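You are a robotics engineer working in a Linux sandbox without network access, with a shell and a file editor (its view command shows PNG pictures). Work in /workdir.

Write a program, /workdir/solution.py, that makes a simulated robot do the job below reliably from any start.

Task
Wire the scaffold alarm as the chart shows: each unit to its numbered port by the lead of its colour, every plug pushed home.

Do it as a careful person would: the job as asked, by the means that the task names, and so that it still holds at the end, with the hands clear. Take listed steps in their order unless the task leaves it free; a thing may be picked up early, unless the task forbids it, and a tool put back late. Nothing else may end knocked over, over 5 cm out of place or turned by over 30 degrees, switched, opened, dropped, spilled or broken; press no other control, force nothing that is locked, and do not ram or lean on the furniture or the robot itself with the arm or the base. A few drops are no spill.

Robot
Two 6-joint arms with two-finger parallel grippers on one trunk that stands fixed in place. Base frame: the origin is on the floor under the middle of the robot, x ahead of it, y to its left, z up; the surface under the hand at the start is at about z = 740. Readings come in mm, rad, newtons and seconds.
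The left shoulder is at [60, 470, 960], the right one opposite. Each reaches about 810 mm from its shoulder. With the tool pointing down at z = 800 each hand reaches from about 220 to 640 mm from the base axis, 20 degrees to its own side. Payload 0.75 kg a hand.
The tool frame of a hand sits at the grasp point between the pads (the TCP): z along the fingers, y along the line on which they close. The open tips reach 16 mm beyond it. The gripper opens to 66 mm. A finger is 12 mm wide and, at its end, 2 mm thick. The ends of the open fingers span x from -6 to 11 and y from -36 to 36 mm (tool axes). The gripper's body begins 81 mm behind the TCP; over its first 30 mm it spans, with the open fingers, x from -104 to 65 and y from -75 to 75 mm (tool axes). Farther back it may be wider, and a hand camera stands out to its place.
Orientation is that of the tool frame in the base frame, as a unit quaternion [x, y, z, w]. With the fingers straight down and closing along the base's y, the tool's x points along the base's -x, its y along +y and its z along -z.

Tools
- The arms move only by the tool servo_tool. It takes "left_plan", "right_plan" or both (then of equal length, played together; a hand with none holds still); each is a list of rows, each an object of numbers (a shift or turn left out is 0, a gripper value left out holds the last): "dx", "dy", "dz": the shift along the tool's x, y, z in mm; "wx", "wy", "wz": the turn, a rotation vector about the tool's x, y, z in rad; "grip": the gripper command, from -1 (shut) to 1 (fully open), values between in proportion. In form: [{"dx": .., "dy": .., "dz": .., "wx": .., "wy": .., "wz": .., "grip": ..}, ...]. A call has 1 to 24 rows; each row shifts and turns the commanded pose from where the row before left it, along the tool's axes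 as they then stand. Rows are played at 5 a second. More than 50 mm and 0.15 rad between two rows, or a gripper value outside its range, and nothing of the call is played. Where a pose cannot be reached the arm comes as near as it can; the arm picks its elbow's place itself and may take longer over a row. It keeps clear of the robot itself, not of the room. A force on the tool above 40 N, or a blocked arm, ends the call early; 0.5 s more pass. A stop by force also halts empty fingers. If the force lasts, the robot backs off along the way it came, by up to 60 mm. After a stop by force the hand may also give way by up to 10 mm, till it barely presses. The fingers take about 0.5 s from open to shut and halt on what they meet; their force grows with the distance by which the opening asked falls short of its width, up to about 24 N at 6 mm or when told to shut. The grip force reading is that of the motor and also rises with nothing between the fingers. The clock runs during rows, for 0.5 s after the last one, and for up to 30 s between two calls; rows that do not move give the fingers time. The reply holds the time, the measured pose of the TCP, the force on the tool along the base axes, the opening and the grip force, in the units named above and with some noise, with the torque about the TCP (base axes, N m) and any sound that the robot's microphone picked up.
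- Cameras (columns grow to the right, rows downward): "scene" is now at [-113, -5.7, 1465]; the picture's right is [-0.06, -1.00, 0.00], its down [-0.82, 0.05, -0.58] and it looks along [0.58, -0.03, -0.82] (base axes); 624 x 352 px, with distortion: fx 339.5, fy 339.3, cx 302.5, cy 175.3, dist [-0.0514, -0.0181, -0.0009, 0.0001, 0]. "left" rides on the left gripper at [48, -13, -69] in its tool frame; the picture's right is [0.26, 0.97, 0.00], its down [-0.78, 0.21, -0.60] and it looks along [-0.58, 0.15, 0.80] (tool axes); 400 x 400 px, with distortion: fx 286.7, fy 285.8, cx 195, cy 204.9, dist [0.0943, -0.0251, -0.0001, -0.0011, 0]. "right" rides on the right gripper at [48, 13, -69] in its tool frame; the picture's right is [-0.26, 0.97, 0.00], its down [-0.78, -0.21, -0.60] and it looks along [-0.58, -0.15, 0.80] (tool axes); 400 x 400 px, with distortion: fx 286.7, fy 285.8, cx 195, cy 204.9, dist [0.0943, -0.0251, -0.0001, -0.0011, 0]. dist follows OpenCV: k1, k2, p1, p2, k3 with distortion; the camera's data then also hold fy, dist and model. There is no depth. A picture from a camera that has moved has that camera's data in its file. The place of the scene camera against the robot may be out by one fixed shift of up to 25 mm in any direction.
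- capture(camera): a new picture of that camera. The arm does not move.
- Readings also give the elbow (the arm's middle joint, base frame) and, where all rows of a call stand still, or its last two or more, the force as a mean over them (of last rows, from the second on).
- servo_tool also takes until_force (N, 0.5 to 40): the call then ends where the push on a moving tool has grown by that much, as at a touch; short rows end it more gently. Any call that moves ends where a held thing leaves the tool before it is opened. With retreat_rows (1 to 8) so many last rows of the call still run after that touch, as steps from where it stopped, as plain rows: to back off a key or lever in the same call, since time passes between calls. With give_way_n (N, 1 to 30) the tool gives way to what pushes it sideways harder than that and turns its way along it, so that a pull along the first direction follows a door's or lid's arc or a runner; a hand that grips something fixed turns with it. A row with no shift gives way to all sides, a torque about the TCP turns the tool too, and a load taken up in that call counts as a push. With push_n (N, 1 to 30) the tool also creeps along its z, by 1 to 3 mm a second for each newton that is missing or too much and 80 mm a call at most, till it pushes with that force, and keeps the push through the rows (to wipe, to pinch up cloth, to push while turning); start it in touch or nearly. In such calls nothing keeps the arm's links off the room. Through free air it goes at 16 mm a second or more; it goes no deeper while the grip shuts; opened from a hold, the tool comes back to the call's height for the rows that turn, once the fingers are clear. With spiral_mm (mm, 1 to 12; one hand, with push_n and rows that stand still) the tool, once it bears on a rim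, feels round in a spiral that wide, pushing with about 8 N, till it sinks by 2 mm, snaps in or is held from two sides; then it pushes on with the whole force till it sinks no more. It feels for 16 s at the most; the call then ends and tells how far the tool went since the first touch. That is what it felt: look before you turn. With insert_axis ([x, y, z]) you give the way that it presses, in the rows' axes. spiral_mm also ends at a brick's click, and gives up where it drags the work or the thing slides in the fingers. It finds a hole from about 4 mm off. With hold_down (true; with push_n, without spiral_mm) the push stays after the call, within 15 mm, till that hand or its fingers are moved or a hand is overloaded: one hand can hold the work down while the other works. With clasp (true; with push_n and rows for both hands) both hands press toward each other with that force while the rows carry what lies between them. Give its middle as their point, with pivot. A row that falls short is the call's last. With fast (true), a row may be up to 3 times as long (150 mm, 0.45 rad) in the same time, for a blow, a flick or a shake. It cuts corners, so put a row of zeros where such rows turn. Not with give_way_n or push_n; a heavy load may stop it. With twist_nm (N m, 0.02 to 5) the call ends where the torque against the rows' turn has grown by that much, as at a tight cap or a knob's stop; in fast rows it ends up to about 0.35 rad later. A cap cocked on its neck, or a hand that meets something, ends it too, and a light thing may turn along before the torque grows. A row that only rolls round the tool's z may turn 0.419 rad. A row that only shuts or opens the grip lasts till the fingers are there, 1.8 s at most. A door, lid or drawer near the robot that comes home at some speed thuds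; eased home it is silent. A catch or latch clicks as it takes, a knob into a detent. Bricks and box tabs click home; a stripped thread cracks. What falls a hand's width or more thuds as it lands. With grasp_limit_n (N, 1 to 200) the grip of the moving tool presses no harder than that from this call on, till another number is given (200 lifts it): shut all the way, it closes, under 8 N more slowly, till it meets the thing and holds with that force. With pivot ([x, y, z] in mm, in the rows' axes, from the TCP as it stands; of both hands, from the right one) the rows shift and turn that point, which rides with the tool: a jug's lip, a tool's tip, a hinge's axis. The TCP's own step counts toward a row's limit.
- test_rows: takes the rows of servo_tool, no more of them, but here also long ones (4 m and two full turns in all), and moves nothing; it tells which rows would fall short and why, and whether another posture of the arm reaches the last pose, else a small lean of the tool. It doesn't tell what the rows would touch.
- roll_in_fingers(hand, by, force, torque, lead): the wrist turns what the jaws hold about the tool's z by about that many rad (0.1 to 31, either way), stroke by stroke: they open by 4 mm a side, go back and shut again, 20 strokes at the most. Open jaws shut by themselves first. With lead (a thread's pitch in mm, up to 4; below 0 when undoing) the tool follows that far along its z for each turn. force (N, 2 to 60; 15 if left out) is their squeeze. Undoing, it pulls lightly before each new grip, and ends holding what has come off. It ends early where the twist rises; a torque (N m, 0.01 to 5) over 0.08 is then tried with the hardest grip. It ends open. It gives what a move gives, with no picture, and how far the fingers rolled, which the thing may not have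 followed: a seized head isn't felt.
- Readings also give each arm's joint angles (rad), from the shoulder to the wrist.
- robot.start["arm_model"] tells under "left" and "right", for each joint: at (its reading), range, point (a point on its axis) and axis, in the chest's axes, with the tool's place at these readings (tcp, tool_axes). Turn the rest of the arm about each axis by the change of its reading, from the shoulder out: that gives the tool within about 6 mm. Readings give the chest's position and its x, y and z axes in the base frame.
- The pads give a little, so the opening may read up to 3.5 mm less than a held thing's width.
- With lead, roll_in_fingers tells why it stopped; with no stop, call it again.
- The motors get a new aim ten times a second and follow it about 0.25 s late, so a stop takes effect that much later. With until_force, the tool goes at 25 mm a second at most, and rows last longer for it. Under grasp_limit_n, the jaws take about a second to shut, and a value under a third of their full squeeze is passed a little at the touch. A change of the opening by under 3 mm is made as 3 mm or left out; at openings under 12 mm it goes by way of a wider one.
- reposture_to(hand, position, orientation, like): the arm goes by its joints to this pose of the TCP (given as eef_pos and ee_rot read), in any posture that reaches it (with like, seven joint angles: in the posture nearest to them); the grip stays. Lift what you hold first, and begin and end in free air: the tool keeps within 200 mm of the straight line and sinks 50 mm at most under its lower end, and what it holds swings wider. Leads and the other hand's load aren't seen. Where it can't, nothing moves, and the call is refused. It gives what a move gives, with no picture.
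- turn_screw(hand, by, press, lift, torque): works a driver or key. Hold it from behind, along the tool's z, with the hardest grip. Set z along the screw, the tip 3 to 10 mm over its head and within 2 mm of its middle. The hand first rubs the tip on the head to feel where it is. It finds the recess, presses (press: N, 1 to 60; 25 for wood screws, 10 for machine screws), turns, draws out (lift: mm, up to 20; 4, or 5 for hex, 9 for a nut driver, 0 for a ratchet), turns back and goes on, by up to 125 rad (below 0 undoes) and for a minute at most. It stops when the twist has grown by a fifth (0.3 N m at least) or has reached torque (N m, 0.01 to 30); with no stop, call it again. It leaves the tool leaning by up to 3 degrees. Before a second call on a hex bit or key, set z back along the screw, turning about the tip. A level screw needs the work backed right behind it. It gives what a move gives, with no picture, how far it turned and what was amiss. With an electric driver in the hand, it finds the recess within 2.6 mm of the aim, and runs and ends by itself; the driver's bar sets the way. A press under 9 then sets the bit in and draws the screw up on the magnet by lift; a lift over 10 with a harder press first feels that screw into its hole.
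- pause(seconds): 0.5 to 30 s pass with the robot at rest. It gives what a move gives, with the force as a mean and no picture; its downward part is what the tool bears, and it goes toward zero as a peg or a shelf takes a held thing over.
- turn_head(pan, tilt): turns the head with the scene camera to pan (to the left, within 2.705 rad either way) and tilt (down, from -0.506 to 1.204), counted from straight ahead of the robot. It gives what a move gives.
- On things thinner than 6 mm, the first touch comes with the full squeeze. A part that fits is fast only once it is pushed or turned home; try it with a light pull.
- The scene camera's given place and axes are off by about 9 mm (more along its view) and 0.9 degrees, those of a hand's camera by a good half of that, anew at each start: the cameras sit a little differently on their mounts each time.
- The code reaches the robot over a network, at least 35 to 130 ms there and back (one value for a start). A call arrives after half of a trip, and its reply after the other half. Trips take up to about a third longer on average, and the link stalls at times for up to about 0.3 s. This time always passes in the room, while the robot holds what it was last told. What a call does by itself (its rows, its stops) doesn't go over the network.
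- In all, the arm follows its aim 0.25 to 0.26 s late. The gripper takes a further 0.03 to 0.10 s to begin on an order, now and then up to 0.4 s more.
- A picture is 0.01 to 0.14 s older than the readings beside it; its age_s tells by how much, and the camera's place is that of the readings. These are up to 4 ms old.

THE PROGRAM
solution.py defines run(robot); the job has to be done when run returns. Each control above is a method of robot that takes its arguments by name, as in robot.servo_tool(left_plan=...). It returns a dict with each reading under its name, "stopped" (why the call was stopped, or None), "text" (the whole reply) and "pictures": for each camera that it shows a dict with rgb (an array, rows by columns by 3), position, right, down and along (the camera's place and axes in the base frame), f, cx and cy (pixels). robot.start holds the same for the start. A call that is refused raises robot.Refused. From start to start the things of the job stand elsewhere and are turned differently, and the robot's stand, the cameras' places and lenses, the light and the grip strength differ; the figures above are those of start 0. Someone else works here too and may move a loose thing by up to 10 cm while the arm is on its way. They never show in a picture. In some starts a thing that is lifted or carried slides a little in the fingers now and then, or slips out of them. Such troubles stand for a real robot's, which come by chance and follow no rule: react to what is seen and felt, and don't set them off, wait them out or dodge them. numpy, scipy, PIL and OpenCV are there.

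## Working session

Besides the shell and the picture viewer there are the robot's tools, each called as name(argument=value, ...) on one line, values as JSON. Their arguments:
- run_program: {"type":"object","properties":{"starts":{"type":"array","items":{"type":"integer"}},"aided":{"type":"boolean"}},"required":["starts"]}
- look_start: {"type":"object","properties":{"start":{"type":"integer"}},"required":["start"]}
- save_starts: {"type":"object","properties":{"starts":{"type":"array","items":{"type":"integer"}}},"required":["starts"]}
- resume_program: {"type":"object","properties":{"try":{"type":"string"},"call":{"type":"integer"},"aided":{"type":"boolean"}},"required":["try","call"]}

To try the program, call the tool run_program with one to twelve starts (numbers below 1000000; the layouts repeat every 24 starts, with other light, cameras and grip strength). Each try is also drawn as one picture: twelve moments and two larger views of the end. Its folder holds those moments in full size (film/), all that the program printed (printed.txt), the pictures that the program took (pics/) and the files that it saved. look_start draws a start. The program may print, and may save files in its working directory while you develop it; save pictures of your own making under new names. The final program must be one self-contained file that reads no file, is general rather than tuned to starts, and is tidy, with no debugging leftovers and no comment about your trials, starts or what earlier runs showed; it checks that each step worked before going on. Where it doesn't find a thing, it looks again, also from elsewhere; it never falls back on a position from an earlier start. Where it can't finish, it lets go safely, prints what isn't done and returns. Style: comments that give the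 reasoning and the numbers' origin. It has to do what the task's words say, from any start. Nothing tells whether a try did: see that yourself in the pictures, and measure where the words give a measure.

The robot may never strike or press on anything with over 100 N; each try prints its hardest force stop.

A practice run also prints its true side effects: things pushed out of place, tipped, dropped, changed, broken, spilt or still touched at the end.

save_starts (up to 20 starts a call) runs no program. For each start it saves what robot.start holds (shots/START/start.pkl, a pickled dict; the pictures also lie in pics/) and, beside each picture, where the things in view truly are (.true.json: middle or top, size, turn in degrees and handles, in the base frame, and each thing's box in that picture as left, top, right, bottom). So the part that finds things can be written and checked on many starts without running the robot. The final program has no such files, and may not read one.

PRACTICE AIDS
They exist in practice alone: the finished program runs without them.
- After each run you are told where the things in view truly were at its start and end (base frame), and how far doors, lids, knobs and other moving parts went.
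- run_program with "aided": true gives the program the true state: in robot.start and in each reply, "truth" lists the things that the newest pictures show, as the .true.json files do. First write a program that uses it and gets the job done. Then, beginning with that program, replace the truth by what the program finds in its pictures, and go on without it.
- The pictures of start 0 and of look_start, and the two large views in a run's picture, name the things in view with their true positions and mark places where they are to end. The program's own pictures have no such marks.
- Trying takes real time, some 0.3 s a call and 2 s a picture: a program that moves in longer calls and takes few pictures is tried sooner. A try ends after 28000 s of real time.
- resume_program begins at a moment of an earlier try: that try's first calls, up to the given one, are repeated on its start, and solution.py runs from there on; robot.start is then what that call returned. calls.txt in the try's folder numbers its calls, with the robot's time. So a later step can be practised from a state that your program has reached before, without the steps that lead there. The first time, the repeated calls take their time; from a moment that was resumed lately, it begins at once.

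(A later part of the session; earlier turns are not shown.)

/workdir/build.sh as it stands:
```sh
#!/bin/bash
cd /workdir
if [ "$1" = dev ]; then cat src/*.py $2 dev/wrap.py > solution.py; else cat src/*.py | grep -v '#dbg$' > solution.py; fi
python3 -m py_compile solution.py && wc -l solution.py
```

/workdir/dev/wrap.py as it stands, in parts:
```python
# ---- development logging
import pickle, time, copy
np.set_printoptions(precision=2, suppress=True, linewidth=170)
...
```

run_program(starts=[112,121,114,118,123,120,127,108])

```text
start 112: the program crashed; ended at 31 s after 20 calls; force stops 0; side effects: none; picture: runs/013_start112/film.png
truly, at the start (base frame, mm): red lead middle [438.0, 267.0, 743.0]; red plug middle [448.0, 448.0, 746.0], turned -47.0 degrees; red plug middle [429.0, 85.0, 746.0], turned -45.0 degrees; white lead middle [372.0, 316.0, 743.0]; white plug middle [405.0, 494.0, 746.0], turned -26.0 degrees; white plug middle [358.0, 134.0, 746.0], turned -1.0 degrees; orange lead middle [488.0, 233.0, 743.0]; orange plug middle [510.0, 413.0, 746.0], turned -52.0 degrees; orange plug middle [466.0, 52.0, 746.0], turned -52.0 degrees; blue lead middle [383.0, 195.0, 743.0]; blue plug middle [397.0, 377.0, 746.0], turned -6.0 degrees; blue plug middle [358.0, 15.0, 746.0], turned -18.0 degrees; green lead middle [505.0, -320.0, 743.0]; green plug middle [520.0, -138.0, 746.0], turned -49.0 degrees; green plug middle [490.0, -501.0, 746.0], turned -52.0 degrees; purple lead middle [482.0, -251.0, 745.0]
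truly, at the end (base frame, mm): red lead middle [438.0, 267.0, 743.0]; red plug middle [448.0, 448.0, 746.0], turned -47.0 degrees; red plug middle [429.0, 85.0, 746.0], turned -45.0 degrees; white lead middle [372.0, 316.0, 743.0]; white plug middle [405.0, 494.0, 746.0], turned -26.0 degrees; white plug middle [358.0, 134.0, 746.0], turned -1.0 degrees; orange lead middle [488.0, 233.0, 743.0]; orange plug middle [510.0, 413.0, 746.0], turned -52.0 degrees; orange plug middle [466.0, 52.0, 746.0], turned -52.0 degrees; blue lead middle [383.0, 195.0, 743.0]; blue plug middle [397.0, 377.0, 746.0], turned -6.0 degrees; blue plug middle [358.0, 15.0, 746.0], turned -18.0 degrees; green lead middle [505.0, -320.0, 743.0]; green plug middle [520.0, -138.0, 746.0], turned -49.0 degrees; green plug middle [490.0, -501.0, 746.0], turned -52.0 degrees; purple lead middle [482.0, -251.0, 745.0]
[20] cpu 3 pics 8
Traceback (most recent call last):
  File "solution.py", line 1669, in run
    try: _run(_Proxy(robot))
         ~~~~^^^^^^^^^^^^^^^
  File "solution.py", line 1627, in run
    job.prepare()
    ~~~~~~~~~~~^^
  File "solution.py", line 1608, in prepare
    self.observe(arm)
    ~~~~~~~~~~~~^^^^^
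  File "solution.py", line 1286, in observe
    self.bench.take_in(view, least)
    ~~~~~~~~~~~~~~~~~~^^^^^^^^^^^^^
  File "solution.py", line 1017, in take_in
    plain = copy(view)
TypeError: 'module' object is not callable. Did you mean: 'copy.copy(...)'?

start 121: the program crashed; ended at 30 s after 20 calls; force stops 0; side effects: none; picture: runs/013_start121/film.png
truly, at the start (base frame, mm): red lead middle [428.0, 275.0, 743.0]; red plug middle [428.0, 456.0, 746.0], turned -44.0 degrees; red plug middle [427.0, 93.0, 746.0], turned -42.0 degrees; white lead middle [324.0, 248.0, 743.0]; white plug middle [314.0, 429.0, 746.0], turned -41.0 degrees; white plug middle [335.0, 66.0, 746.0], turned -45.0 degrees; orange lead middle [502.0, 241.0, 743.0]; orange plug middle [511.0, 423.0, 746.0], turned -48.0 degrees; orange plug middle [493.0, 60.0, 746.0], turned -48.0 degrees; blue lead middle [386.0, 303.0, 743.0]; blue plug middle [395.0, 484.0, 746.0], turned -47.0 degrees; blue plug middle [378.0, 121.0, 746.0], turned -49.0 degrees; green lead middle [393.0, -181.0, 743.0]; green plug middle [399.0, 1.0, 746.0], turned -47.0 degrees; green plug middle [387.0, -363.0, 746.0], turned -50.0 degrees; purple lead middle [521.0, -203.0, 743.0]
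truly, at the end (base frame, mm): red lead middle [428.0, 275.0, 743.0]; red plug middle [428.0, 456.0, 746.0], turned -44.0 degrees; red plug middle [427.0, 93.0, 746.0], turned -42.0 degrees; white lead middle [324.0, 248.0, 743.0]; white plug middle [314.0, 429.0, 746.0], turned -41.0 degrees; white plug middle [335.0, 66.0, 746.0], turned -45.0 degrees; orange lead middle [502.0, 241.0, 743.0]; orange plug middle [511.0, 423.0, 746.0], turned -48.0 degrees; orange plug middle [493.0, 60.0, 746.0], turned -48.0 degrees; blue lead middle [386.0, 303.0, 743.0]; blue plug middle [395.0, 484.0, 746.0], turned -47.0 degrees; blue plug middle [378.0, 121.0, 746.0], turned -49.0 degrees; green lead middle [393.0, -181.0, 743.0]; green plug middle [399.0, 1.0, 746.0], turned -47.0 degrees; green plug middle [387.0, -363.0, 746.0], turned -50.0 degrees; purple lead middle [521.0, -203.0, 743.0]
[20] cpu 3 pics 8
Traceback (most recent call last):
  File "solution.py", line 1669, in run
    try: _run(_Proxy(robot))
         ~~~~^^^^^^^^^^^^^^^
  File "solution.py", line 1627, in run
    job.prepare()
    ~~~~~~~~~~~^^
  File "solution.py", line 1608, in prepare
    self.observe(arm)
    ~~~~~~~~~~~~^^^^^
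  File "solution.py", line 1286, in observe
    self.bench.take_in(view, least)
    ~~~~~~~~~~~~~~~~~~^^^^^^^^^^^^^
  File "solution.py", line 1017, in take_in
    plain = copy(view)
TypeError: 'module' object is not callable. Did you mean: 'copy.copy(...)'?

start 114: the program crashed; ended at 31 s after 20 calls; force stops 0; side effects: none; picture: runs/013_start114/film.png
truly, at the start (base frame, mm): red lead middle [335.0, 146.0, 743.0]; red plug middle [329.0, 327.0, 746.0], turned -42.0 degrees; red plug middle [341.0, -36.0, 746.0], turned -40.0 degrees; white lead middle [230.0, 203.0, 743.0]; white plug middle [270.0, 382.0, 746.0], turned 93.0 degrees; white plug middle [254.0, 18.0, 746.0], turned 107.0 degrees; orange lead middle [407.0, 123.0, 743.0]; orange plug middle [415.0, 304.0, 746.0], turned -47.0 degrees; orange plug middle [399.0, -59.0, 746.0], turned -48.0 degrees; blue lead middle [251.0, 100.0, 743.0]; blue plug middle [279.0, 280.0, 746.0], turned -52.0 degrees; blue plug middle [223.0, -79.0, 746.0], turned -55.0 degrees; green lead middle [297.0, -347.0, 743.0]; green plug middle [293.0, -165.0, 746.0], turned -132.0 degrees; green plug middle [301.0, -529.0, 746.0], turned -47.0 degrees; purple lead middle [400.0, -339.0, 743.0]
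truly, at the end (base frame, mm): red lead middle [335.0, 146.0, 743.0]; red plug middle [329.0, 327.0, 746.0], turned -42.0 degrees; red plug middle [341.0, -36.0, 746.0], turned -40.0 degrees; white lead middle [230.0, 203.0, 743.0]; white plug middle [270.0, 382.0, 746.0], turned 93.0 degrees; white plug middle [254.0, 18.0, 746.0], turned 107.0 degrees; orange lead middle [407.0, 123.0, 743.0]; orange plug middle [415.0, 304.0, 746.0], turned -47.0 degrees; orange plug middle [399.0, -59.0, 746.0], turned -48.0 degrees; blue lead middle [251.0, 100.0, 743.0]; blue plug middle [279.0, 280.0, 746.0], turned -52.0 degrees; blue plug middle [223.0, -79.0, 746.0], turned -55.0 degrees; green lead middle [297.0, -347.0, 743.0]; green plug middle [293.0, -165.0, 746.0], turned -132.0 degrees; green plug middle [301.0, -529.0, 746.0], turned -47.0 degrees; purple lead middle [400.0, -339.0, 743.0]
[20] cpu 3 pics 8
Traceback (most recent call last):
  File "solution.py", line 1669, in run
    try: _run(_Proxy(robot))
         ~~~~^^^^^^^^^^^^^^^
  File "solution.py", line 1627, in run
    job.prepare()
    ~~~~~~~~~~~^^
  File "solution.py", line 1608, in prepare
    self.observe(arm)
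    ~~~~~~~~~~~~^^^^^
  File "solution.py", line 1286, in observe
    self.bench.take_in(view, least)
    ~~~~~~~~~~~~~~~~~~^^^^^^^^^^^^^
  File "solution.py", line 1017, in take_in
    plain = copy(view)
TypeError: 'module' object is not callable. Did you mean: 'copy.copy(...)'?

start 118: the program crashed; ended at 30 s after 20 calls; force stops 0; side effects: none; picture: runs/013_start118/film.png
truly, at the start (base frame, mm): red lead middle [373.0, 377.0, 743.0]; red plug middle [415.0, 553.0, 746.0], turned -51.0 degrees; red plug middle [331.0, 199.0, 746.0], turned -56.0 degrees; white lead middle [245.0, 351.0, 743.0]; white plug middle [261.0, 532.0, 746.0], turned -50.0 degrees; white plug middle [230.0, 170.0, 746.0], turned -53.0 degrees; orange lead middle [406.0, 309.0, 743.0]; orange plug middle [423.0, 490.0, 746.0], turned -43.0 degrees; orange plug middle [389.0, 128.0, 746.0], turned -51.0 degrees; blue lead middle [296.0, 393.0, 743.0]; blue plug middle [320.0, 574.0, 746.0], turned -51.0 degrees; blue plug middle [273.0, 213.0, 746.0], turned -54.0 degrees; green lead middle [302.0, -162.0, 743.0]; green plug middle [307.0, 19.0, 746.0], turned -44.0 degrees; green plug middle [303.0, -342.0, 746.0], turned -51.0 degrees; purple lead middle [377.0, -126.0, 743.0]
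truly, at the end (base frame, mm): red lead middle [373.0, 377.0, 743.0]; red plug middle [415.0, 553.0, 746.0], turned -51.0 degrees; red plug middle [331.0, 199.0, 746.0], turned -56.0 degrees; white lead middle [245.0, 351.0, 743.0]; white plug middle [261.0, 532.0, 746.0], turned -50.0 degrees; white plug middle [230.0, 170.0, 746.0], turned -53.0 degrees; orange lead middle [406.0, 309.0, 743.0]; orange plug middle [423.0, 490.0, 746.0], turned -43.0 degrees; orange plug middle [389.0, 128.0, 746.0], turned -51.0 degrees; blue lead middle [296.0, 393.0, 743.0]; blue plug middle [320.0, 574.0, 746.0], turned -51.0 degrees; blue plug middle [273.0, 213.0, 746.0], turned -54.0 degrees; green lead middle [302.0, -162.0, 743.0]; green plug middle [307.0, 19.0, 746.0], turned -44.0 degrees; green plug middle [303.0, -342.0, 746.0], turned -51.0 degrees; purple lead middle [377.0, -126.0, 743.0]
[20] cpu 3 pics 8
Traceback (most recent call last):
  File "solution.py", line 1669, in run
    try: _run(_Proxy(robot))
         ~~~~^^^^^^^^^^^^^^^
  File "solution.py", line 1627, in run
    job.prepare()
    ~~~~~~~~~~~^^
  File "solution.py", line 1608, in prepare
    self.observe(arm)
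    ~~~~~~~~~~~~^^^^^
  File "solution.py", line 1286, in observe
    self.bench.take_in(view, least)
    ~~~~~~~~~~~~~~~~~~^^^^^^^^^^^^^
  File "solution.py", line 1017, in take_in
    plain = copy(view)
TypeError: 'module' object is not callable. Did you mean: 'copy.copy(...)'?

start 123: the program crashed; ended at 30 s after 20 calls; force stops 0; side effects: none; picture: runs/013_start123/film.png
truly, at the start (base frame, mm): red lead middle [403.0, 246.0, 743.0]; red plug middle [403.0, 427.0, 746.0], turned -45.0 degrees; red plug middle [402.0, 64.0, 746.0], turned -42.0 degrees; white lead middle [287.0, 301.0, 743.0]; white plug middle [281.0, 483.0, 746.0], turned -43.0 degrees; white plug middle [293.0, 120.0, 746.0], turned -46.0 degrees; orange lead middle [452.0, 331.0, 743.0]; orange plug middle [480.0, 510.0, 746.0], turned -54.0 degrees; orange plug middle [423.0, 151.0, 746.0], turned -90.0 degrees; blue lead middle [393.0, 250.0, 745.0]; blue plug middle [350.0, 428.0, 746.0], turned 29.0 degrees; blue plug middle [449.0, 78.0, 746.0], turned -56.0 degrees; green lead middle [326.0, -171.0, 743.0]; green plug middle [326.0, 11.0, 746.0], turned -44.0 degrees; green plug middle [327.0, -352.0, 746.0], turned -48.0 degrees; purple lead middle [443.0, -187.0, 743.0]
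truly, at the end (base frame, mm): red lead middle [403.0, 246.0, 743.0]; red plug middle [403.0, 427.0, 746.0], turned -45.0 degrees; red plug middle [402.0, 64.0, 746.0], turned -42.0 degrees; white lead middle [287.0, 301.0, 743.0]; white plug middle [281.0, 483.0, 746.0], turned -43.0 degrees; white plug middle [293.0, 120.0, 746.0], turned -46.0 degrees; orange lead middle [452.0, 331.0, 743.0]; orange plug middle [480.0, 510.0, 746.0], turned -54.0 degrees; orange plug middle [423.0, 151.0, 746.0], turned -90.0 degrees; blue lead middle [393.0, 250.0, 745.0]; blue plug middle [350.0, 428.0, 746.0], turned 29.0 degrees; blue plug middle [449.0, 78.0, 746.0], turned -56.0 degrees; green lead middle [326.0, -171.0, 743.0]; green plug middle [326.0, 11.0, 746.0], turned -44.0 degrees; green plug middle [327.0, -352.0, 746.0], turned -48.0 degrees; purple lead middle [443.0, -187.0, 743.0]
[20] cpu 3 pics 8
Traceback (most recent call last):
  File "solution.py", line 1669, in run
    try: _run(_Proxy(robot))
         ~~~~^^^^^^^^^^^^^^^
  File "solution.py", line 1627, in run
    job.prepare()
    ~~~~~~~~~~~^^
  File "solution.py", line 1608, in prepare
    self.observe(arm)
    ~~~~~~~~~~~~^^^^^
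  File "solution.py", line 1286, in observe
    self.bench.take_in(view, least)
    ~~~~~~~~~~~~~~~~~~^^^^^^^^^^^^^
  File "solution.py", line 1017, in take_in
    plain = copy(view)
TypeError: 'module' object is not callable. Did you mean: 'copy.copy(...)'?

start 120: the program crashed; ended at 30 s after 20 calls; force stops 0; side effects: none; picture: runs/013_start120/film.png
truly, at the start (base frame, mm): red lead middle [471.0, 91.0, 743.0]; red plug middle [469.0, 272.0, 746.0], turned -43.0 degrees; red plug middle [472.0, -91.0, 746.0], turned -41.0 degrees; white lead middle [277.0, 168.0, 743.0]; white plug middle [265.0, 350.0, 746.0], turned -41.0 degrees; white plug middle [289.0, -13.0, 746.0], turned -44.0 degrees; orange lead middle [416.0, 124.0, 745.0]; orange plug middle [427.0, 304.0, 746.0], turned 7.0 degrees; orange plug middle [403.0, -56.0, 746.0], turned -167.0 degrees; blue lead middle [395.0, 223.0, 745.0]; blue plug middle [331.0, 394.0, 746.0], turned 9.0 degrees; blue plug middle [472.0, 61.0, 747.0], turned 116.0 degrees; green lead middle [335.0, -317.0, 743.0]; green plug middle [332.0, -135.0, 746.0], turned -44.0 degrees; green plug middle [337.0, -498.0, 746.0], turned -47.0 degrees; purple lead middle [447.0, -303.0, 743.0]
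truly, at the end (base frame, mm): red lead middle [471.0, 91.0, 743.0]; red plug middle [469.0, 272.0, 746.0], turned -43.0 degrees; red plug middle [472.0, -91.0, 746.0], turned -41.0 degrees; white lead middle [277.0, 168.0, 743.0]; white plug middle [265.0, 350.0, 746.0], turned -41.0 degrees; white plug middle [289.0, -13.0, 746.0], turned -44.0 degrees; orange lead middle [416.0, 124.0, 745.0]; orange plug middle [427.0, 304.0, 746.0], turned 7.0 degrees; orange plug middle [403.0, -56.0, 746.0], turned -167.0 degrees; blue lead middle [395.0, 223.0, 745.0]; blue plug middle [331.0, 394.0, 746.0], turned 9.0 degrees; blue plug middle [472.0, 61.0, 747.0], turned 116.0 degrees; green lead middle [335.0, -317.0, 743.0]; green plug middle [332.0, -135.0, 746.0], turned -44.0 degrees; green plug middle [337.0, -498.0, 746.0], turned -47.0 degrees; purple lead middle [447.0, -303.0, 743.0]
[20] cpu 3 pics 8
Traceback (most recent call last):
  File "solution.py", line 1669, in run
    try: _run(_Proxy(robot))
         ~~~~^^^^^^^^^^^^^^^
  File "solution.py", line 1627, in run
    job.prepare()
    ~~~~~~~~~~~^^
  File "solution.py", line 1608, in prepare
    self.observe(arm)
    ~~~~~~~~~~~~^^^^^
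  File "solution.py", line 1286, in observe
    self.bench.take_in(view, least)
    ~~~~~~~~~~~~~~~~~~^^^^^^^^^^^^^
  File "solution.py", line 1017, in take_in
    plain = copy(view)
TypeError: 'module' object is not callable. Did you mean: 'copy.copy(...)'?

start 127: the program crashed; ended at 30 s after 20 calls; force stops 0; side effects: none; picture: runs/013_start127/film.png
truly, at the start (base frame, mm): red lead middle [419.0, 248.0, 743.0]; red plug middle [476.0, 421.0, 746.0], turned -24.0 degrees; red plug middle [385.0, 69.0, 746.0], turned -5.0 degrees; white lead middle [283.0, 279.0, 743.0]; white plug middle [279.0, 460.0, 746.0], turned -48.0 degrees; white plug middle [291.0, 97.0, 746.0], turned -52.0 degrees; orange lead middle [471.0, 154.0, 743.0]; orange plug middle [469.0, 336.0, 746.0], turned -51.0 degrees; orange plug middle [472.0, -28.0, 746.0], turned -45.0 degrees; blue lead middle [327.0, 219.0, 743.0]; blue plug middle [311.0, 400.0, 746.0], turned -41.0 degrees; blue plug middle [339.0, 38.0, 746.0], turned -48.0 degrees; green lead middle [352.0, -288.0, 743.0]; green plug middle [352.0, -106.0, 746.0], turned -45.0 degrees; green plug middle [351.0, -469.0, 746.0], turned -48.0 degrees; purple lead middle [427.0, -242.0, 743.0]
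truly, at the end (base frame, mm): red lead middle [419.0, 248.0, 743.0]; red plug middle [476.0, 421.0, 746.0], turned -24.0 degrees; red plug middle [385.0, 69.0, 746.0], turned -5.0 degrees; white lead middle [283.0, 279.0, 743.0]; white plug middle [279.0, 460.0, 746.0], turned -48.0 degrees; white plug middle [291.0, 97.0, 746.0], turned -52.0 degrees; orange lead middle [471.0, 154.0, 743.0]; orange plug middle [469.0, 336.0, 746.0], turned -51.0 degrees; orange plug middle [472.0, -28.0, 746.0], turned -45.0 degrees; blue lead middle [327.0, 219.0, 743.0]; blue plug middle [311.0, 400.0, 746.0], turned -41.0 degrees; blue plug middle [339.0, 38.0, 746.0], turned -48.0 degrees; green lead middle [352.0, -288.0, 743.0]; green plug middle [352.0, -106.0, 746.0], turned -45.0 degrees; green plug middle [351.0, -469.0, 746.0], turned -48.0 degrees; purple lead middle [427.0, -242.0, 743.0]
[20] cpu 3 pics 8
Traceback (most recent call last):
  File "solution.py", line 1669, in run
    try: _run(_Proxy(robot))
         ~~~~^^^^^^^^^^^^^^^
  File "solution.py", line 1627, in run
    job.prepare()
    ~~~~~~~~~~~^^
  File "solution.py", line 1608, in prepare
    self.observe(arm)
    ~~~~~~~~~~~~^^^^^
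  File "solution.py", line 1286, in observe
    self.bench.take_in(view, least)
    ~~~~~~~~~~~~~~~~~~^^^^^^^^^^^^^
  File "solution.py", line 1017, in take_in
    plain = copy(view)
TypeError: 'module' object is not callable. Did you mean: 'copy.copy(...)'?

start 108: the program crashed; ended at 29 s after 20 calls; force stops 0; side effects: none; picture: runs/013_start108/film.png
truly, at the start (base frame, mm): red lead middle [463.0, 312.0, 745.0]; red plug middle [505.0, 501.0, 746.0], turned 66.0 degrees; red plug middle [459.0, 140.0, 746.0], turned -89.0 degrees; white lead middle [290.0, 249.0, 743.0]; white plug middle [269.0, 430.0, 746.0], turned -38.0 degrees; white plug middle [310.0, 68.0, 746.0], turned -41.0 degrees; orange lead middle [438.0, 251.0, 743.0]; orange plug middle [464.0, 431.0, 746.0], turned -53.0 degrees; orange plug middle [411.0, 71.0, 746.0], turned -54.0 degrees; blue lead middle [362.0, 230.0, 743.0]; blue plug middle [358.0, 412.0, 746.0], turned -43.0 degrees; blue plug middle [366.0, 48.0, 746.0], turned -45.0 degrees; green lead middle [344.0, -221.0, 743.0]; green plug middle [347.0, -39.0, 746.0], turned -46.0 degrees; green plug middle [341.0, -402.0, 746.0], turned -49.0 degrees; purple lead middle [430.0, -295.0, 744.0]
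truly, at the end (base frame, mm): red lead middle [463.0, 312.0, 745.0]; red plug middle [505.0, 501.0, 746.0], turned 66.0 degrees; red plug middle [459.0, 140.0, 746.0], turned -89.0 degrees; white lead middle [290.0, 249.0, 743.0]; white plug middle [269.0, 430.0, 746.0], turned -38.0 degrees; white plug middle [310.0, 68.0, 746.0], turned -41.0 degrees; orange lead middle [438.0, 251.0, 743.0]; orange plug middle [464.0, 431.0, 746.0], turned -53.0 degrees; orange plug middle [411.0, 71.0, 746.0], turned -54.0 degrees; blue lead middle [362.0, 230.0, 743.0]; blue plug middle [358.0, 412.0, 746.0], turned -43.0 degrees; blue plug middle [366.0, 48.0, 746.0], turned -45.0 degrees; green lead middle [344.0, -221.0, 743.0]; green plug middle [347.0, -39.0, 746.0], turned -46.0 degrees; green plug middle [341.0, -402.0, 746.0], turned -49.0 degrees; purple lead middle [430.0, -295.0, 744.0]
[20] cpu 3 pics 8
Traceback (most recent call last):
  File "solution.py", line 1669, in run
    try: _run(_Proxy(robot))
         ~~~~^^^^^^^^^^^^^^^
  File "solution.py", line 1627, in run
    job.prepare()
    ~~~~~~~~~~~^^
  File "solution.py", line 1608, in prepare
    self.observe(arm)
    ~~~~~~~~~~~~^^^^^
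  File "solution.py", line 1286, in observe
    self.bench.take_in(view, least)
    ~~~~~~~~~~~~~~~~~~^^^^^^^^^^^^^
  File "solution.py", line 1017, in take_in
    plain = copy(view)
TypeError: 'module' object is not callable. Did you mean: 'copy.copy(...)'?
```

```bash
cd /workdir && sed -i 's/^import pickle, time, copy/import pickle, time/' dev/wrap.py && ./build.sh dev
```

```text
1679 solution.py
```

run_program(starts=[112])

```text
start 112: the program ran to its end; ended at 798 s after 524 calls; force stops 1, the hardest at 40 N; side effects: none; picture: runs/014_start112/film.png
truly, at the start (base frame, mm): red lead middle [438.0, 267.0, 743.0]; red plug middle [448.0, 448.0, 746.0], turned -47.0 degrees; red plug middle [429.0, 85.0, 746.0], turned -45.0 degrees; white lead middle [372.0, 316.0, 743.0]; white plug middle [405.0, 494.0, 746.0], turned -26.0 degrees; white plug middle [358.0, 134.0, 746.0], turned -1.0 degrees; orange lead middle [488.0, 233.0, 743.0]; orange plug middle [510.0, 413.0, 746.0], turned -52.0 degrees; orange plug middle [466.0, 52.0, 746.0], turned -52.0 degrees; blue lead middle [383.0, 195.0, 743.0]; blue plug middle [397.0, 377.0, 746.0], turned -6.0 degrees; blue plug middle [358.0, 15.0, 746.0], turned -18.0 degrees; green lead middle [505.0, -320.0, 743.0]; green plug middle [520.0, -138.0, 746.0], turned -49.0 degrees; green plug middle [490.0, -501.0, 746.0], turned -52.0 degrees; purple lead middle [482.0, -251.0, 745.0]
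truly, at the end (base frame, mm): red lead middle [464.0, 252.0, 763.0]; red plug middle [537.0, 385.0, 776.0], turned 90.0 degrees; red plug middle [534.0, 126.0, 777.0], turned 62.0 degrees; white lead middle [466.0, 184.0, 764.0]; white plug middle [537.0, 320.0, 776.0], turned 94.0 degrees; white plug middle [537.0, 54.0, 776.0], turned 86.0 degrees; orange lead middle [517.0, 163.0, 783.0]; orange plug middle [537.0, 255.0, 776.0], turned 90.0 degrees; orange plug middle [537.0, 90.0, 776.0], turned 91.0 degrees; blue lead middle [451.0, 85.0, 765.0]; blue plug middle [537.0, 190.0, 776.0], turned 93.0 degrees; blue plug middle [536.0, -18.0, 776.0], turned -91.0 degrees; green lead middle [462.0, -110.0, 764.0]; green plug middle [537.0, 17.0, 776.0], turned 92.0 degrees; green plug middle [537.0, -190.0, 776.0], turned 97.0 degrees; purple lead middle [457.0, -165.0, 766.0]
[524] All sixteen plugs are home.
[524] cpu 57 pics 75
```

```bash
cd /workdir; grep -v -e "  down [83] " -e "  down -1" -e "push [2467] " runs/014_start112/dbg.txt | cut -c1-170
```

```text
[4] row [529.29   3.36   0.01] 0.8792977
[18] calibrated left 17 0.16 [545.35 -10.7  740.59  -0.02] [ -8.11  -4.39   1.95  79.19 -25.73 -32.74   5.39   4.73 -13.38   1.69 -10.52   0.06]
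[41] calibrated right 20 0.22 [551.51  -5.54 740.58  -0.01] [ -7.36  -1.85   0.86  -8.95  11.36 -48.6    2.4   -2.15  -3.75   3.34   0.67  -0.51]
[49] swept {'red': [([-119.0, 84.0], -94, 0.96), ([-104.0, 446.0], 88, 0.88)], 'orange': [([-41.0, 413.0], 82, 0.94), ([-83.0, 55.0], -99, 0.71)], 'white': [([-147.0, 492
[49] PLUG purple port 7 [-26. -70.   7.] 87 0.89 right cost 1.38 yaw, tilt, roll [ 87.  20. -16.] rest None
[51]    seen [-26.1 -70.7   6.5] 88 0.87 [0.   0.03 1.  ]
[54]    above 17 [ 0.7 -0.7 17.7]
[58]    width 11.9 F [-6. -5.  4.]
[61]    held 11.9 pin [ 0.2 -0.6 -0.1] pitch -1 0.67 grip [-0.9  0.6  5. ]
[64]    near (0, 0) [-1.8 -0.2 -0.1]
[67]    push 5 7 [ 3.5 -0.  -0.8] [-11.   1.   1.]  
[70]    push 8 24 [ 9.5 -0.4 -1.1] [-23.   3.  -3.] snap 
[71]    push 9.0 15 [ 9.5 -0.3 -1.1] [-14.   4.  -1.]  
[71]    home [21.  6.]
[76]    search purple [ -37.1 -390.    -1.6] 0.62 [([-47.0, -403.0], -82, 0.85)]
[76] PLUG purple CAMERA [ -47. -403.    6.] -82 0.85 right cost 1.18 yaw, tilt, roll [-82.  24.  16.] rest None
[78]    seen [ -45.8 -400.9    6.8] -82 0.85 [-0.02  0.07  1.  ]
[81]    above 17 [-1.4 -0.1 16.4]
[85]    width 11.9 F [-4. -1.  5.]
[88]    held 11.9 pin [-0.6 -0.2 -0.3] pitch 0 0.65 grip [-2.7  0.2  4.4]
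[91]    near (0, 0) [-1.7 -0.3  0.2]
[94]    push 5 7 [ 4.1  0.2 -0.5] [-10.  -2.   3.]  
[97]    push 8 24 [ 9.6 -0.1 -0.4] [-17.   2.  -4.] snap 
[98]    push 9.0 15 [ 9.8 -0.1 -0.4] [-16.  -2.  -2.]  
[98]    home [24. -6.]
[101] PLUG green MOTION [ -59. -500.    7.] -95 0.79 right cost 0.18 yaw, tilt, roll [-95.  24.   0.] rest None
[104]    seen [ -58.8 -499.7    6.7] -95 0.87 [-0.02  0.02  1.  ]
[107]    above 17 [ 0.7 -2.  15.6]
[111]    down -4 [-1.   1.4 -0.2] 6
[112]    width 11.9 F [ 2.  1. 10.]
[115]    held 11.9 pin [-0.4 -0.1 -0.4] pitch -1 0.7 grip [-2.6  0.1  2.6]
[118]    near (0, 0) [-2.1 -0.7  0.1]
[121]    push 5 7 [3.7 0.2 0.2] [-9. -1.  1.]  
[124]    push 9.0 15 [8.7 0.1 0.2] [-15.   2.  -0.]  
[124]    home [25. -6.]
[130]    search green [ -28.4 -137.3    1.6] 0.62 []
[132]    search green [ -60.  -180.     1.6] 0.62 []
[134]    search green [ -28.4 -137.3    0. ] 0.62 []
[136]    search green [-60.    0.    1.6] 0.62 []
[138]    search green [-180.  -180.     1.6] 0.62 []
[140]    search green [ -60. -180.    0.] 0.62 []
[142]    search green [-180.     0.     1.6] 0.62 [([-13.0, -61.0], 50, 0.85)]
[142] PLUG green port 4 [-13. -61.   7.] 50 0.85 right cost 7.24 yaw, tilt, roll [ 50.  24. -40.] rest None
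[144]    seen [-13.5 -61.5   7.3] 51 0.82 [0.   0.12 0.99]
[147]    above 17 [ 1.1 -0.5 18.3]
[151]    down -4 [2.3 1.  1.3] 6
[152]    width 12.2 F [-4. -5.  6.]
[155]    held 11.9 pin [ 1.5 -0.7  0.8] pitch 0 0.72 grip [-0.4  0.7  8.3]
[158]    near (0, 0) [-2.9 -0.8 -1.2]
[161]    push 5 7 [ 4.5  0.3 -1.9] [-7.  3. -0.]  
[164]    push 8 24 [10.   0.2 -1.6] [-14.  10.  -5.] snap 
[165]    push 9.0 15 [ 9.9  0.2 -1.5] [-7. 11. -3.]  
[165]    home [25. 24.]
[168] PLUG orange port 2 [-83.  53.   7.] -97 0.81 left cost 0.6 yaw, tilt, roll [-97.  24.   8.] rest None
[171]    seen [-82.9  52.3   6.8] -96 0.82 [-0.05 -0.01  1.  ]
[174]    above 17 [ 0.6 -0.8 17.3]
[178]    down -4 [0.8 1.4 0.3] 6
[179]    width 12.2 F [-6.  6.  8.]
[182]    held 11.9 pin [-0.6  0.6 -0.5] pitch -1 0.79 grip [-0.7 -0.6  3.5]
[185]    near (0, 0) [-2.3 -0.9 -0.7]
[188]    push 5 7 [ 3.4  0.2 -0.3] [-0. -9.  2.]  
[191]    push 8 24 [ 8.8 -0.  -0.1] [-25.  -2.  -2.] snap 
[192]    push 9.0 15 [ 8.9  0.2 -0.1] [-16.   0.  -0.]  
[192]    home [25. -6.]
[197]    search orange [-41.3 390.    1.6] 0.62 [([-54.0, 380.0], 68, 0.86)]
[197] PLUG orange BEACON [-54. 380.   6.] 68 0.86 left cost 0.84 yaw, tilt, roll [68. 28. -8.] rest None
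[199]    seen [-54.4 379.9   6.7] 67 0.86 [-0.02  0.05  1.  ]
[202]    above 17 [ 0.  -0.1 17.4]
[206]    width 11.9 F [-11.   5.   8.]
[208]    held 11.9 pin [-1.   0.4  0.4] pitch 1 0.83 grip [-0.7 -0.4  3.5]
[211]    near (0, 0) [-1.8 -0.2 -0.9]
[214]    push 5 7 [ 4.2 -0.2  0.6] [-10.  -1.   2.]  
[217]    push 9.0 15 [9.1 0.  0.3] [-21.   2.   2.]  
[217]    home [27. 12.]
[220] PLUG black port 8 [-111.  -51.    6.] 92 1.05 right cost 0.31 yaw, tilt, roll [92. 24.  0.] rest None
[224]    seen [-110.5  -49.9    6.6] 94 0.63 [ 0. -0.  1.]
[227]    above 17 [-0.   0.4 17.2]
[231]    down -4 [ 1.3 -2.   0.8] 3
[232]    width 12.2 F [-3. -3.  7.]
[235]    held 11.9 pin [ 3.4 -0.9 -0.3] pitch -4 0.45 grip [-4.3  0.9  0.9]
[238]    near (0, 0) [-3.5  0.7 -1. ]
[241]    push 5 7 [-2.6  1.4 -1. ] [-20.  -5.   8.]  
[241]    missed [28. -6.]
[244]    held 11.9 pin [ 0.4  0.2 -0.2] pitch 0 0.44 grip [-4.7  0.7  1.2]
[247]    near (0, 2) [-2.9 -0.5  0.9]
[250]    push 5 7 [1.4 0.2 1.2] [-12.  -1.   3.]  
[253]    push 8 24 [ 6.8 -0.2  0.7] [-26.  -1.  -1.] snap 
[254]    push 9.0 15 [ 6.9 -0.   0.6] [-17.   1.   3.]  
[254]    home [28. -6.]
[259]    search black [ -93.7 -411.8   -1.6] 0.62 [([-95.0, -406.0], -76, 0.78)]
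[259] PLUG black LAMP [ -95. -406.    7.] -76 0.78 right cost 0.36 yaw, tilt, roll [-76.  20.   0.] rest None
[261]    seen [ -94.9 -404.9    7.1] -75 0.77 [ 0.07 -0.01  1.  ]
[264]    above 17 [-0.2 -0.1 16.4]
[268]    down -4 [-0.3  1.  -0.2] 7
[269]    width 11.9 F [-8. -2. 10.]
[272]    held 11.9 pin [ 0.9 -0.3 -0.1] pitch 0 0.59 grip [-3.2  0.3  2. ]
[275]    near (0, 0) [-2.1  0.3 -0. ]
[278]    push 5 7 [ 3.6 -0.3 -0.4] [-7.  1.  1.]  
[281]    push 9.0 15 [ 9.1 -0.3 -0.1] [-12.   2.  -1.]  
[281]    home [ 20. -18.]
[284] PLUG red port 1 [-119.   87.    6.] -95 0.82 left cost 0.32 yaw, tilt, roll [-95.  24.   0.] rest None
[288]    seen [-119.8   84.3    7.1] -92 0.72 [-0.02  0.01  1.  ]
[291]    above 17 [ 0.4 -0.8 16.2]
[295]    down -4 [0.7 1.1 0.3] 6
[296]    width 11.9 F [-11.   8.   7.]
[299]    held 11.9 pin [-1.   0.4 -0.8] pitch -1 0.73 grip [ 0.  -0.4  2.5]
[302]    near (0, 0) [-2.8  0.2 -0.2]
[305]    push 5 7 [ 1.9 -0.1  0.4] [-4. -4.  1.]  
[308]    push 8 24 [ 6.  -0.2  0.2] [-23.  -3.  -1.]  
[309]    push 9 30 [ 6.6 -0.   0.2] [10. -8.  2.]  stopped in row 1 (left hand): the force on the tool passed its limit a
[310]    push 9 38 [ 8.6 -0.8  0.6] [-22. -12.  -4.] snap 
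[311]    push 9.0 15 [ 8.7 -0.1  0.6] [ -2. -16.   3.]  
[311]    home [25.  0.]
[316]    search red [-102.9  418.4    1.6] 0.62 [([-108.0, 416.0], 81, 0.94)]
[316] PLUG red BATTERY [-108.  416.    6.] 81 0.94 left cost 0.35 yaw, tilt, roll [81. 24.  0.] rest None
[318]    seen [-109.4  415.7    6.6] 79 0.87 [-0.01  0.    1.  ]
[321]    above 17 [ 0.1 -0.5 16.4]
[325]    width 11.9 F [-9.  4. 10.]
[328]    held 11.9 pin [-0.9  0.6  0.3] pitch 1 0.81 grip [-0.9 -0.6  2.8]
[331]    near (0, 0) [-1.7 -0.6  0.4]
[334]    push 5 7 [3.3 0.6 1. ] [-17.   3.   5.]  
[337]    push 8 24 [8.3 0.5 1.1] [-23.   0.  -1.] snap 
[338]    push 9.0 15 [8.6 0.7 1. ] [-19.   1.   2.]  
[338]    home [23. 18.]
[341] PLUG white SIREN [-146.  496.    7.] 87 0.73 left cost 0.29 yaw, tilt, roll [87. 24.  0.] rest None
[343]    seen [-146.2  495.5    6.6] 83 0.8 [-0.02  0.02  1.  ]
[346]    above 17 [-0.7 -0.3 17.2]
[351]    width 11.9 F [-5.  1.  1.]
[354]    held 11.9 pin [-1.8  0.5  0.4] pitch 1 0.66 grip [ 0.3 -0.5  2.6]
[357]    near (0, 0) [-2.3 -0.9 -0.6]
[360]    push 5 7 [ 0.1 -0.4 -0.5] [-19.   1.   8.]  
[360]    missed [23. 12.]
[363]    held 11.9 pin [-0.4 -0.   0.2] pitch 0 0.67 grip [ 0.7 -0.5  2.4]
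[366]    near (0, 2) [-2.6 -0.   2.1]
[369]    push 5 7 [2.6 0.2 1.5] [-14.   1.   2.]  
[372]    push 8 24 [7.7 0.2 1.5] [-25.  -0.  -2.] snap 
[373]    push 9.0 15 [7.9 0.2 1.5] [-24.   3.   2.]  
[373]    home [23. 12.]
[378]    search white [-191.8  136.1   -1.6] 0.62 [([-196.0, 129.0], -83, 0.82)]
[378] PLUG white port 3 [-196.  129.    7.] -83 0.82 left cost 0.74 yaw, tilt, roll [-83.  28.  -8.] rest None
[380]    seen [-194.9  129.9    7.6] -82 0.86 [-0.11  0.01  0.99]
[383]    above 17 [ 0.3 -1.4 16.5]
[387]    down -4 [1.  1.4 0.1] 8
[389]    width 11.9 F [-1.  0. -0.]
[392]    held 11.9 pin [-1.   0.2  0.2] pitch 0 0.7 grip [ 0.  -0.2  3.3]
[395]    near (0, 0) [-3.5  0.3 -0.1]
[398]    push 5 7 [ 2.7 -0.5  0.6] [-12.   3.   2.]  
[401]    push 8 24 [ 8.  -0.6  0.7] [-24.  -2.  -3.] snap 
[402]    push 9.0 15 [ 8.2 -0.4  0.6] [-18.  -1.   2.]  
[402]    home [ 28. -12.]
[405] PLUG blue KEYPAD [-153.  377.    6.] 86 0.98 left cost 0.17 yaw, tilt, roll [86. 24.  0.] rest None
[407]    seen [-153.9  377.     6.4] 85 0.88 [-0.01 -0.01  1.  ]
[410]    above 17 [-1.1 -1.7 17. ]
[414]    width 11.9 F [-2. -1. 14.]
[417]    held 11.9 pin [-0.9  0.5 -0.1] pitch 0 0.69 grip [-0.4 -0.5  2.9]
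[420]    near (0, 0) [-2.6  0.2 -0. ]
[423]    push 5 7 [ 3.1 -0.1  0.4] [-11.   1.   0.]  
[426]    push 8 24 [9.  0.1 0.3] [-20.  -4.  -5.] snap 
[427]    push 9.0 15 [9.2 0.3 0.2] [-14.  -2.  -2.]  
[427]    home [24.  6.]
[432]    search blue [-191.5   14.1   -1.6] 0.62 [([-196.0, -35.0], -73, 0.86)]
[432] PLUG blue port 5 [-196.  -35.    6.] -73 0.86 right cost 1.28 yaw, tilt, roll [-73.  20.   8.] rest None
[435]    seen [-197.7  -33.1    6.7] -70 0.84 [-0.02  0.03  1.  ]
[438]    above 17 [ 1.9  0.7 15.8]
[442]    width 11.9 F [ -6. -10.   6.]
[444]    held 11.9 pin [-0.6 -0.2 -0.1] pitch 0 0.75 grip [-1.4  0.2  3.5]
[447]    near (0, 0) [-2.9  0.2 -1.5]
[450]    push 5 7 [ 3.1  0.7 -0.3] [-2.  6.  2.]  
[453]    push 8 24 [ 7.9  0.5 -0.4] [-17.   7.  -3.] snap 
[454]    push 9.0 15 [ 8.4  0.6 -0.3] [-14.   4.  -0.]  
[454]    home [21. 24.]
[457] PLUG yellow GATE [-197. -413.    7.] -94 0.76 right cost 0.39 yaw, tilt, roll [-94.  28.   0.] rest None
[460]    seen [-197.6 -412.     7.1] -94 0.82 [-0.04 -0.01  1.  ]
[463]    above 17 [-0.8  0.1 17.6]
[467]    down -4 [ 0.2 -0.1 -0.2] 11
[469]    width 11.9 F [ 3.  1. -0.]
[472]    held 11.9 pin [-0.3 -0.2  0.1] pitch 0 0.85 grip [-1.4  0.2  2.4]
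[475]    near (0, 0) [-3.1 -0.5 -0.6]
[478]    push 5 7 [ 4.  -0.1 -0.3] [-9.  1.  2.]  
[481]    push 9.0 15 [ 8.4 -0.  -0.1] [-13.   2.  -2.]  
[481]    home [ 28. -18.]
[486]    search yellow [-179.7  -56.7    1.6] 0.62 [([-178.0, -48.0], 86, 0.87)]
[486] PLUG yellow port 6 [-178.  -48.    7.] 86 0.87 right cost 0.61 yaw, tilt, roll [86. 20.  0.] rest None
[488]    seen [-179.1  -48.6    6.4] 87 0.86 [-0.01  0.02  1.  ]
[491]    above 17 [-1.9 -0.2 14.8]
[495]    down -4 [ 0.4 -1.3  0.1] 6
[496]    width 11.9 F [ -8. -11.   9.]
[499]    held 11.9 pin [ 0.3 -0.6 -0.3] pitch -1 0.81 grip [-1.2  0.6  2.7]
[502]    near (0, 0) [-2.3  0.2 -1.4]
[505]    push 5 7 [ 2.8  0.1 -1.1] [-6.  3.  2.]  
[508]    push 8 24 [ 8.6  0.2 -0.9] [-21.   4.  -2.] snap 
[509]    push 9.0 15 [ 8.7  0.4 -0.9] [-16.  -1.   1.]  
[509]    home [21. 12.]
[514]    inspect GATE 0.92 -1.2
[514]    inspect LAMP 0.92 -0.4
[514]    inspect CAMERA 1.01 -1.6
[516]    inspect port 8 0.97 -1.0
[516]    inspect port 6 0.96 -0.9
[516]    inspect port 7 1.02 -1.2
[516]    inspect MOTION 1.0 -1.0
[518]    inspect port 4 0.94 -0.8
[518]    inspect port 2 0.85 -0.9
[518]    inspect port 3 0.67 -0.6
[518]    inspect port 5 0.95 -0.3
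[521]    inspect KEYPAD 0.92 -1.6
[521]    inspect BEACON 0.94 -1.1
[521]    inspect port 1 0.82 0.3
[523]    inspect BATTERY 0.94 -0.5
[523]    inspect SIREN 0.88 0.2
[524] All sixteen plugs are home.
[524] cpu 57 pics 75
```

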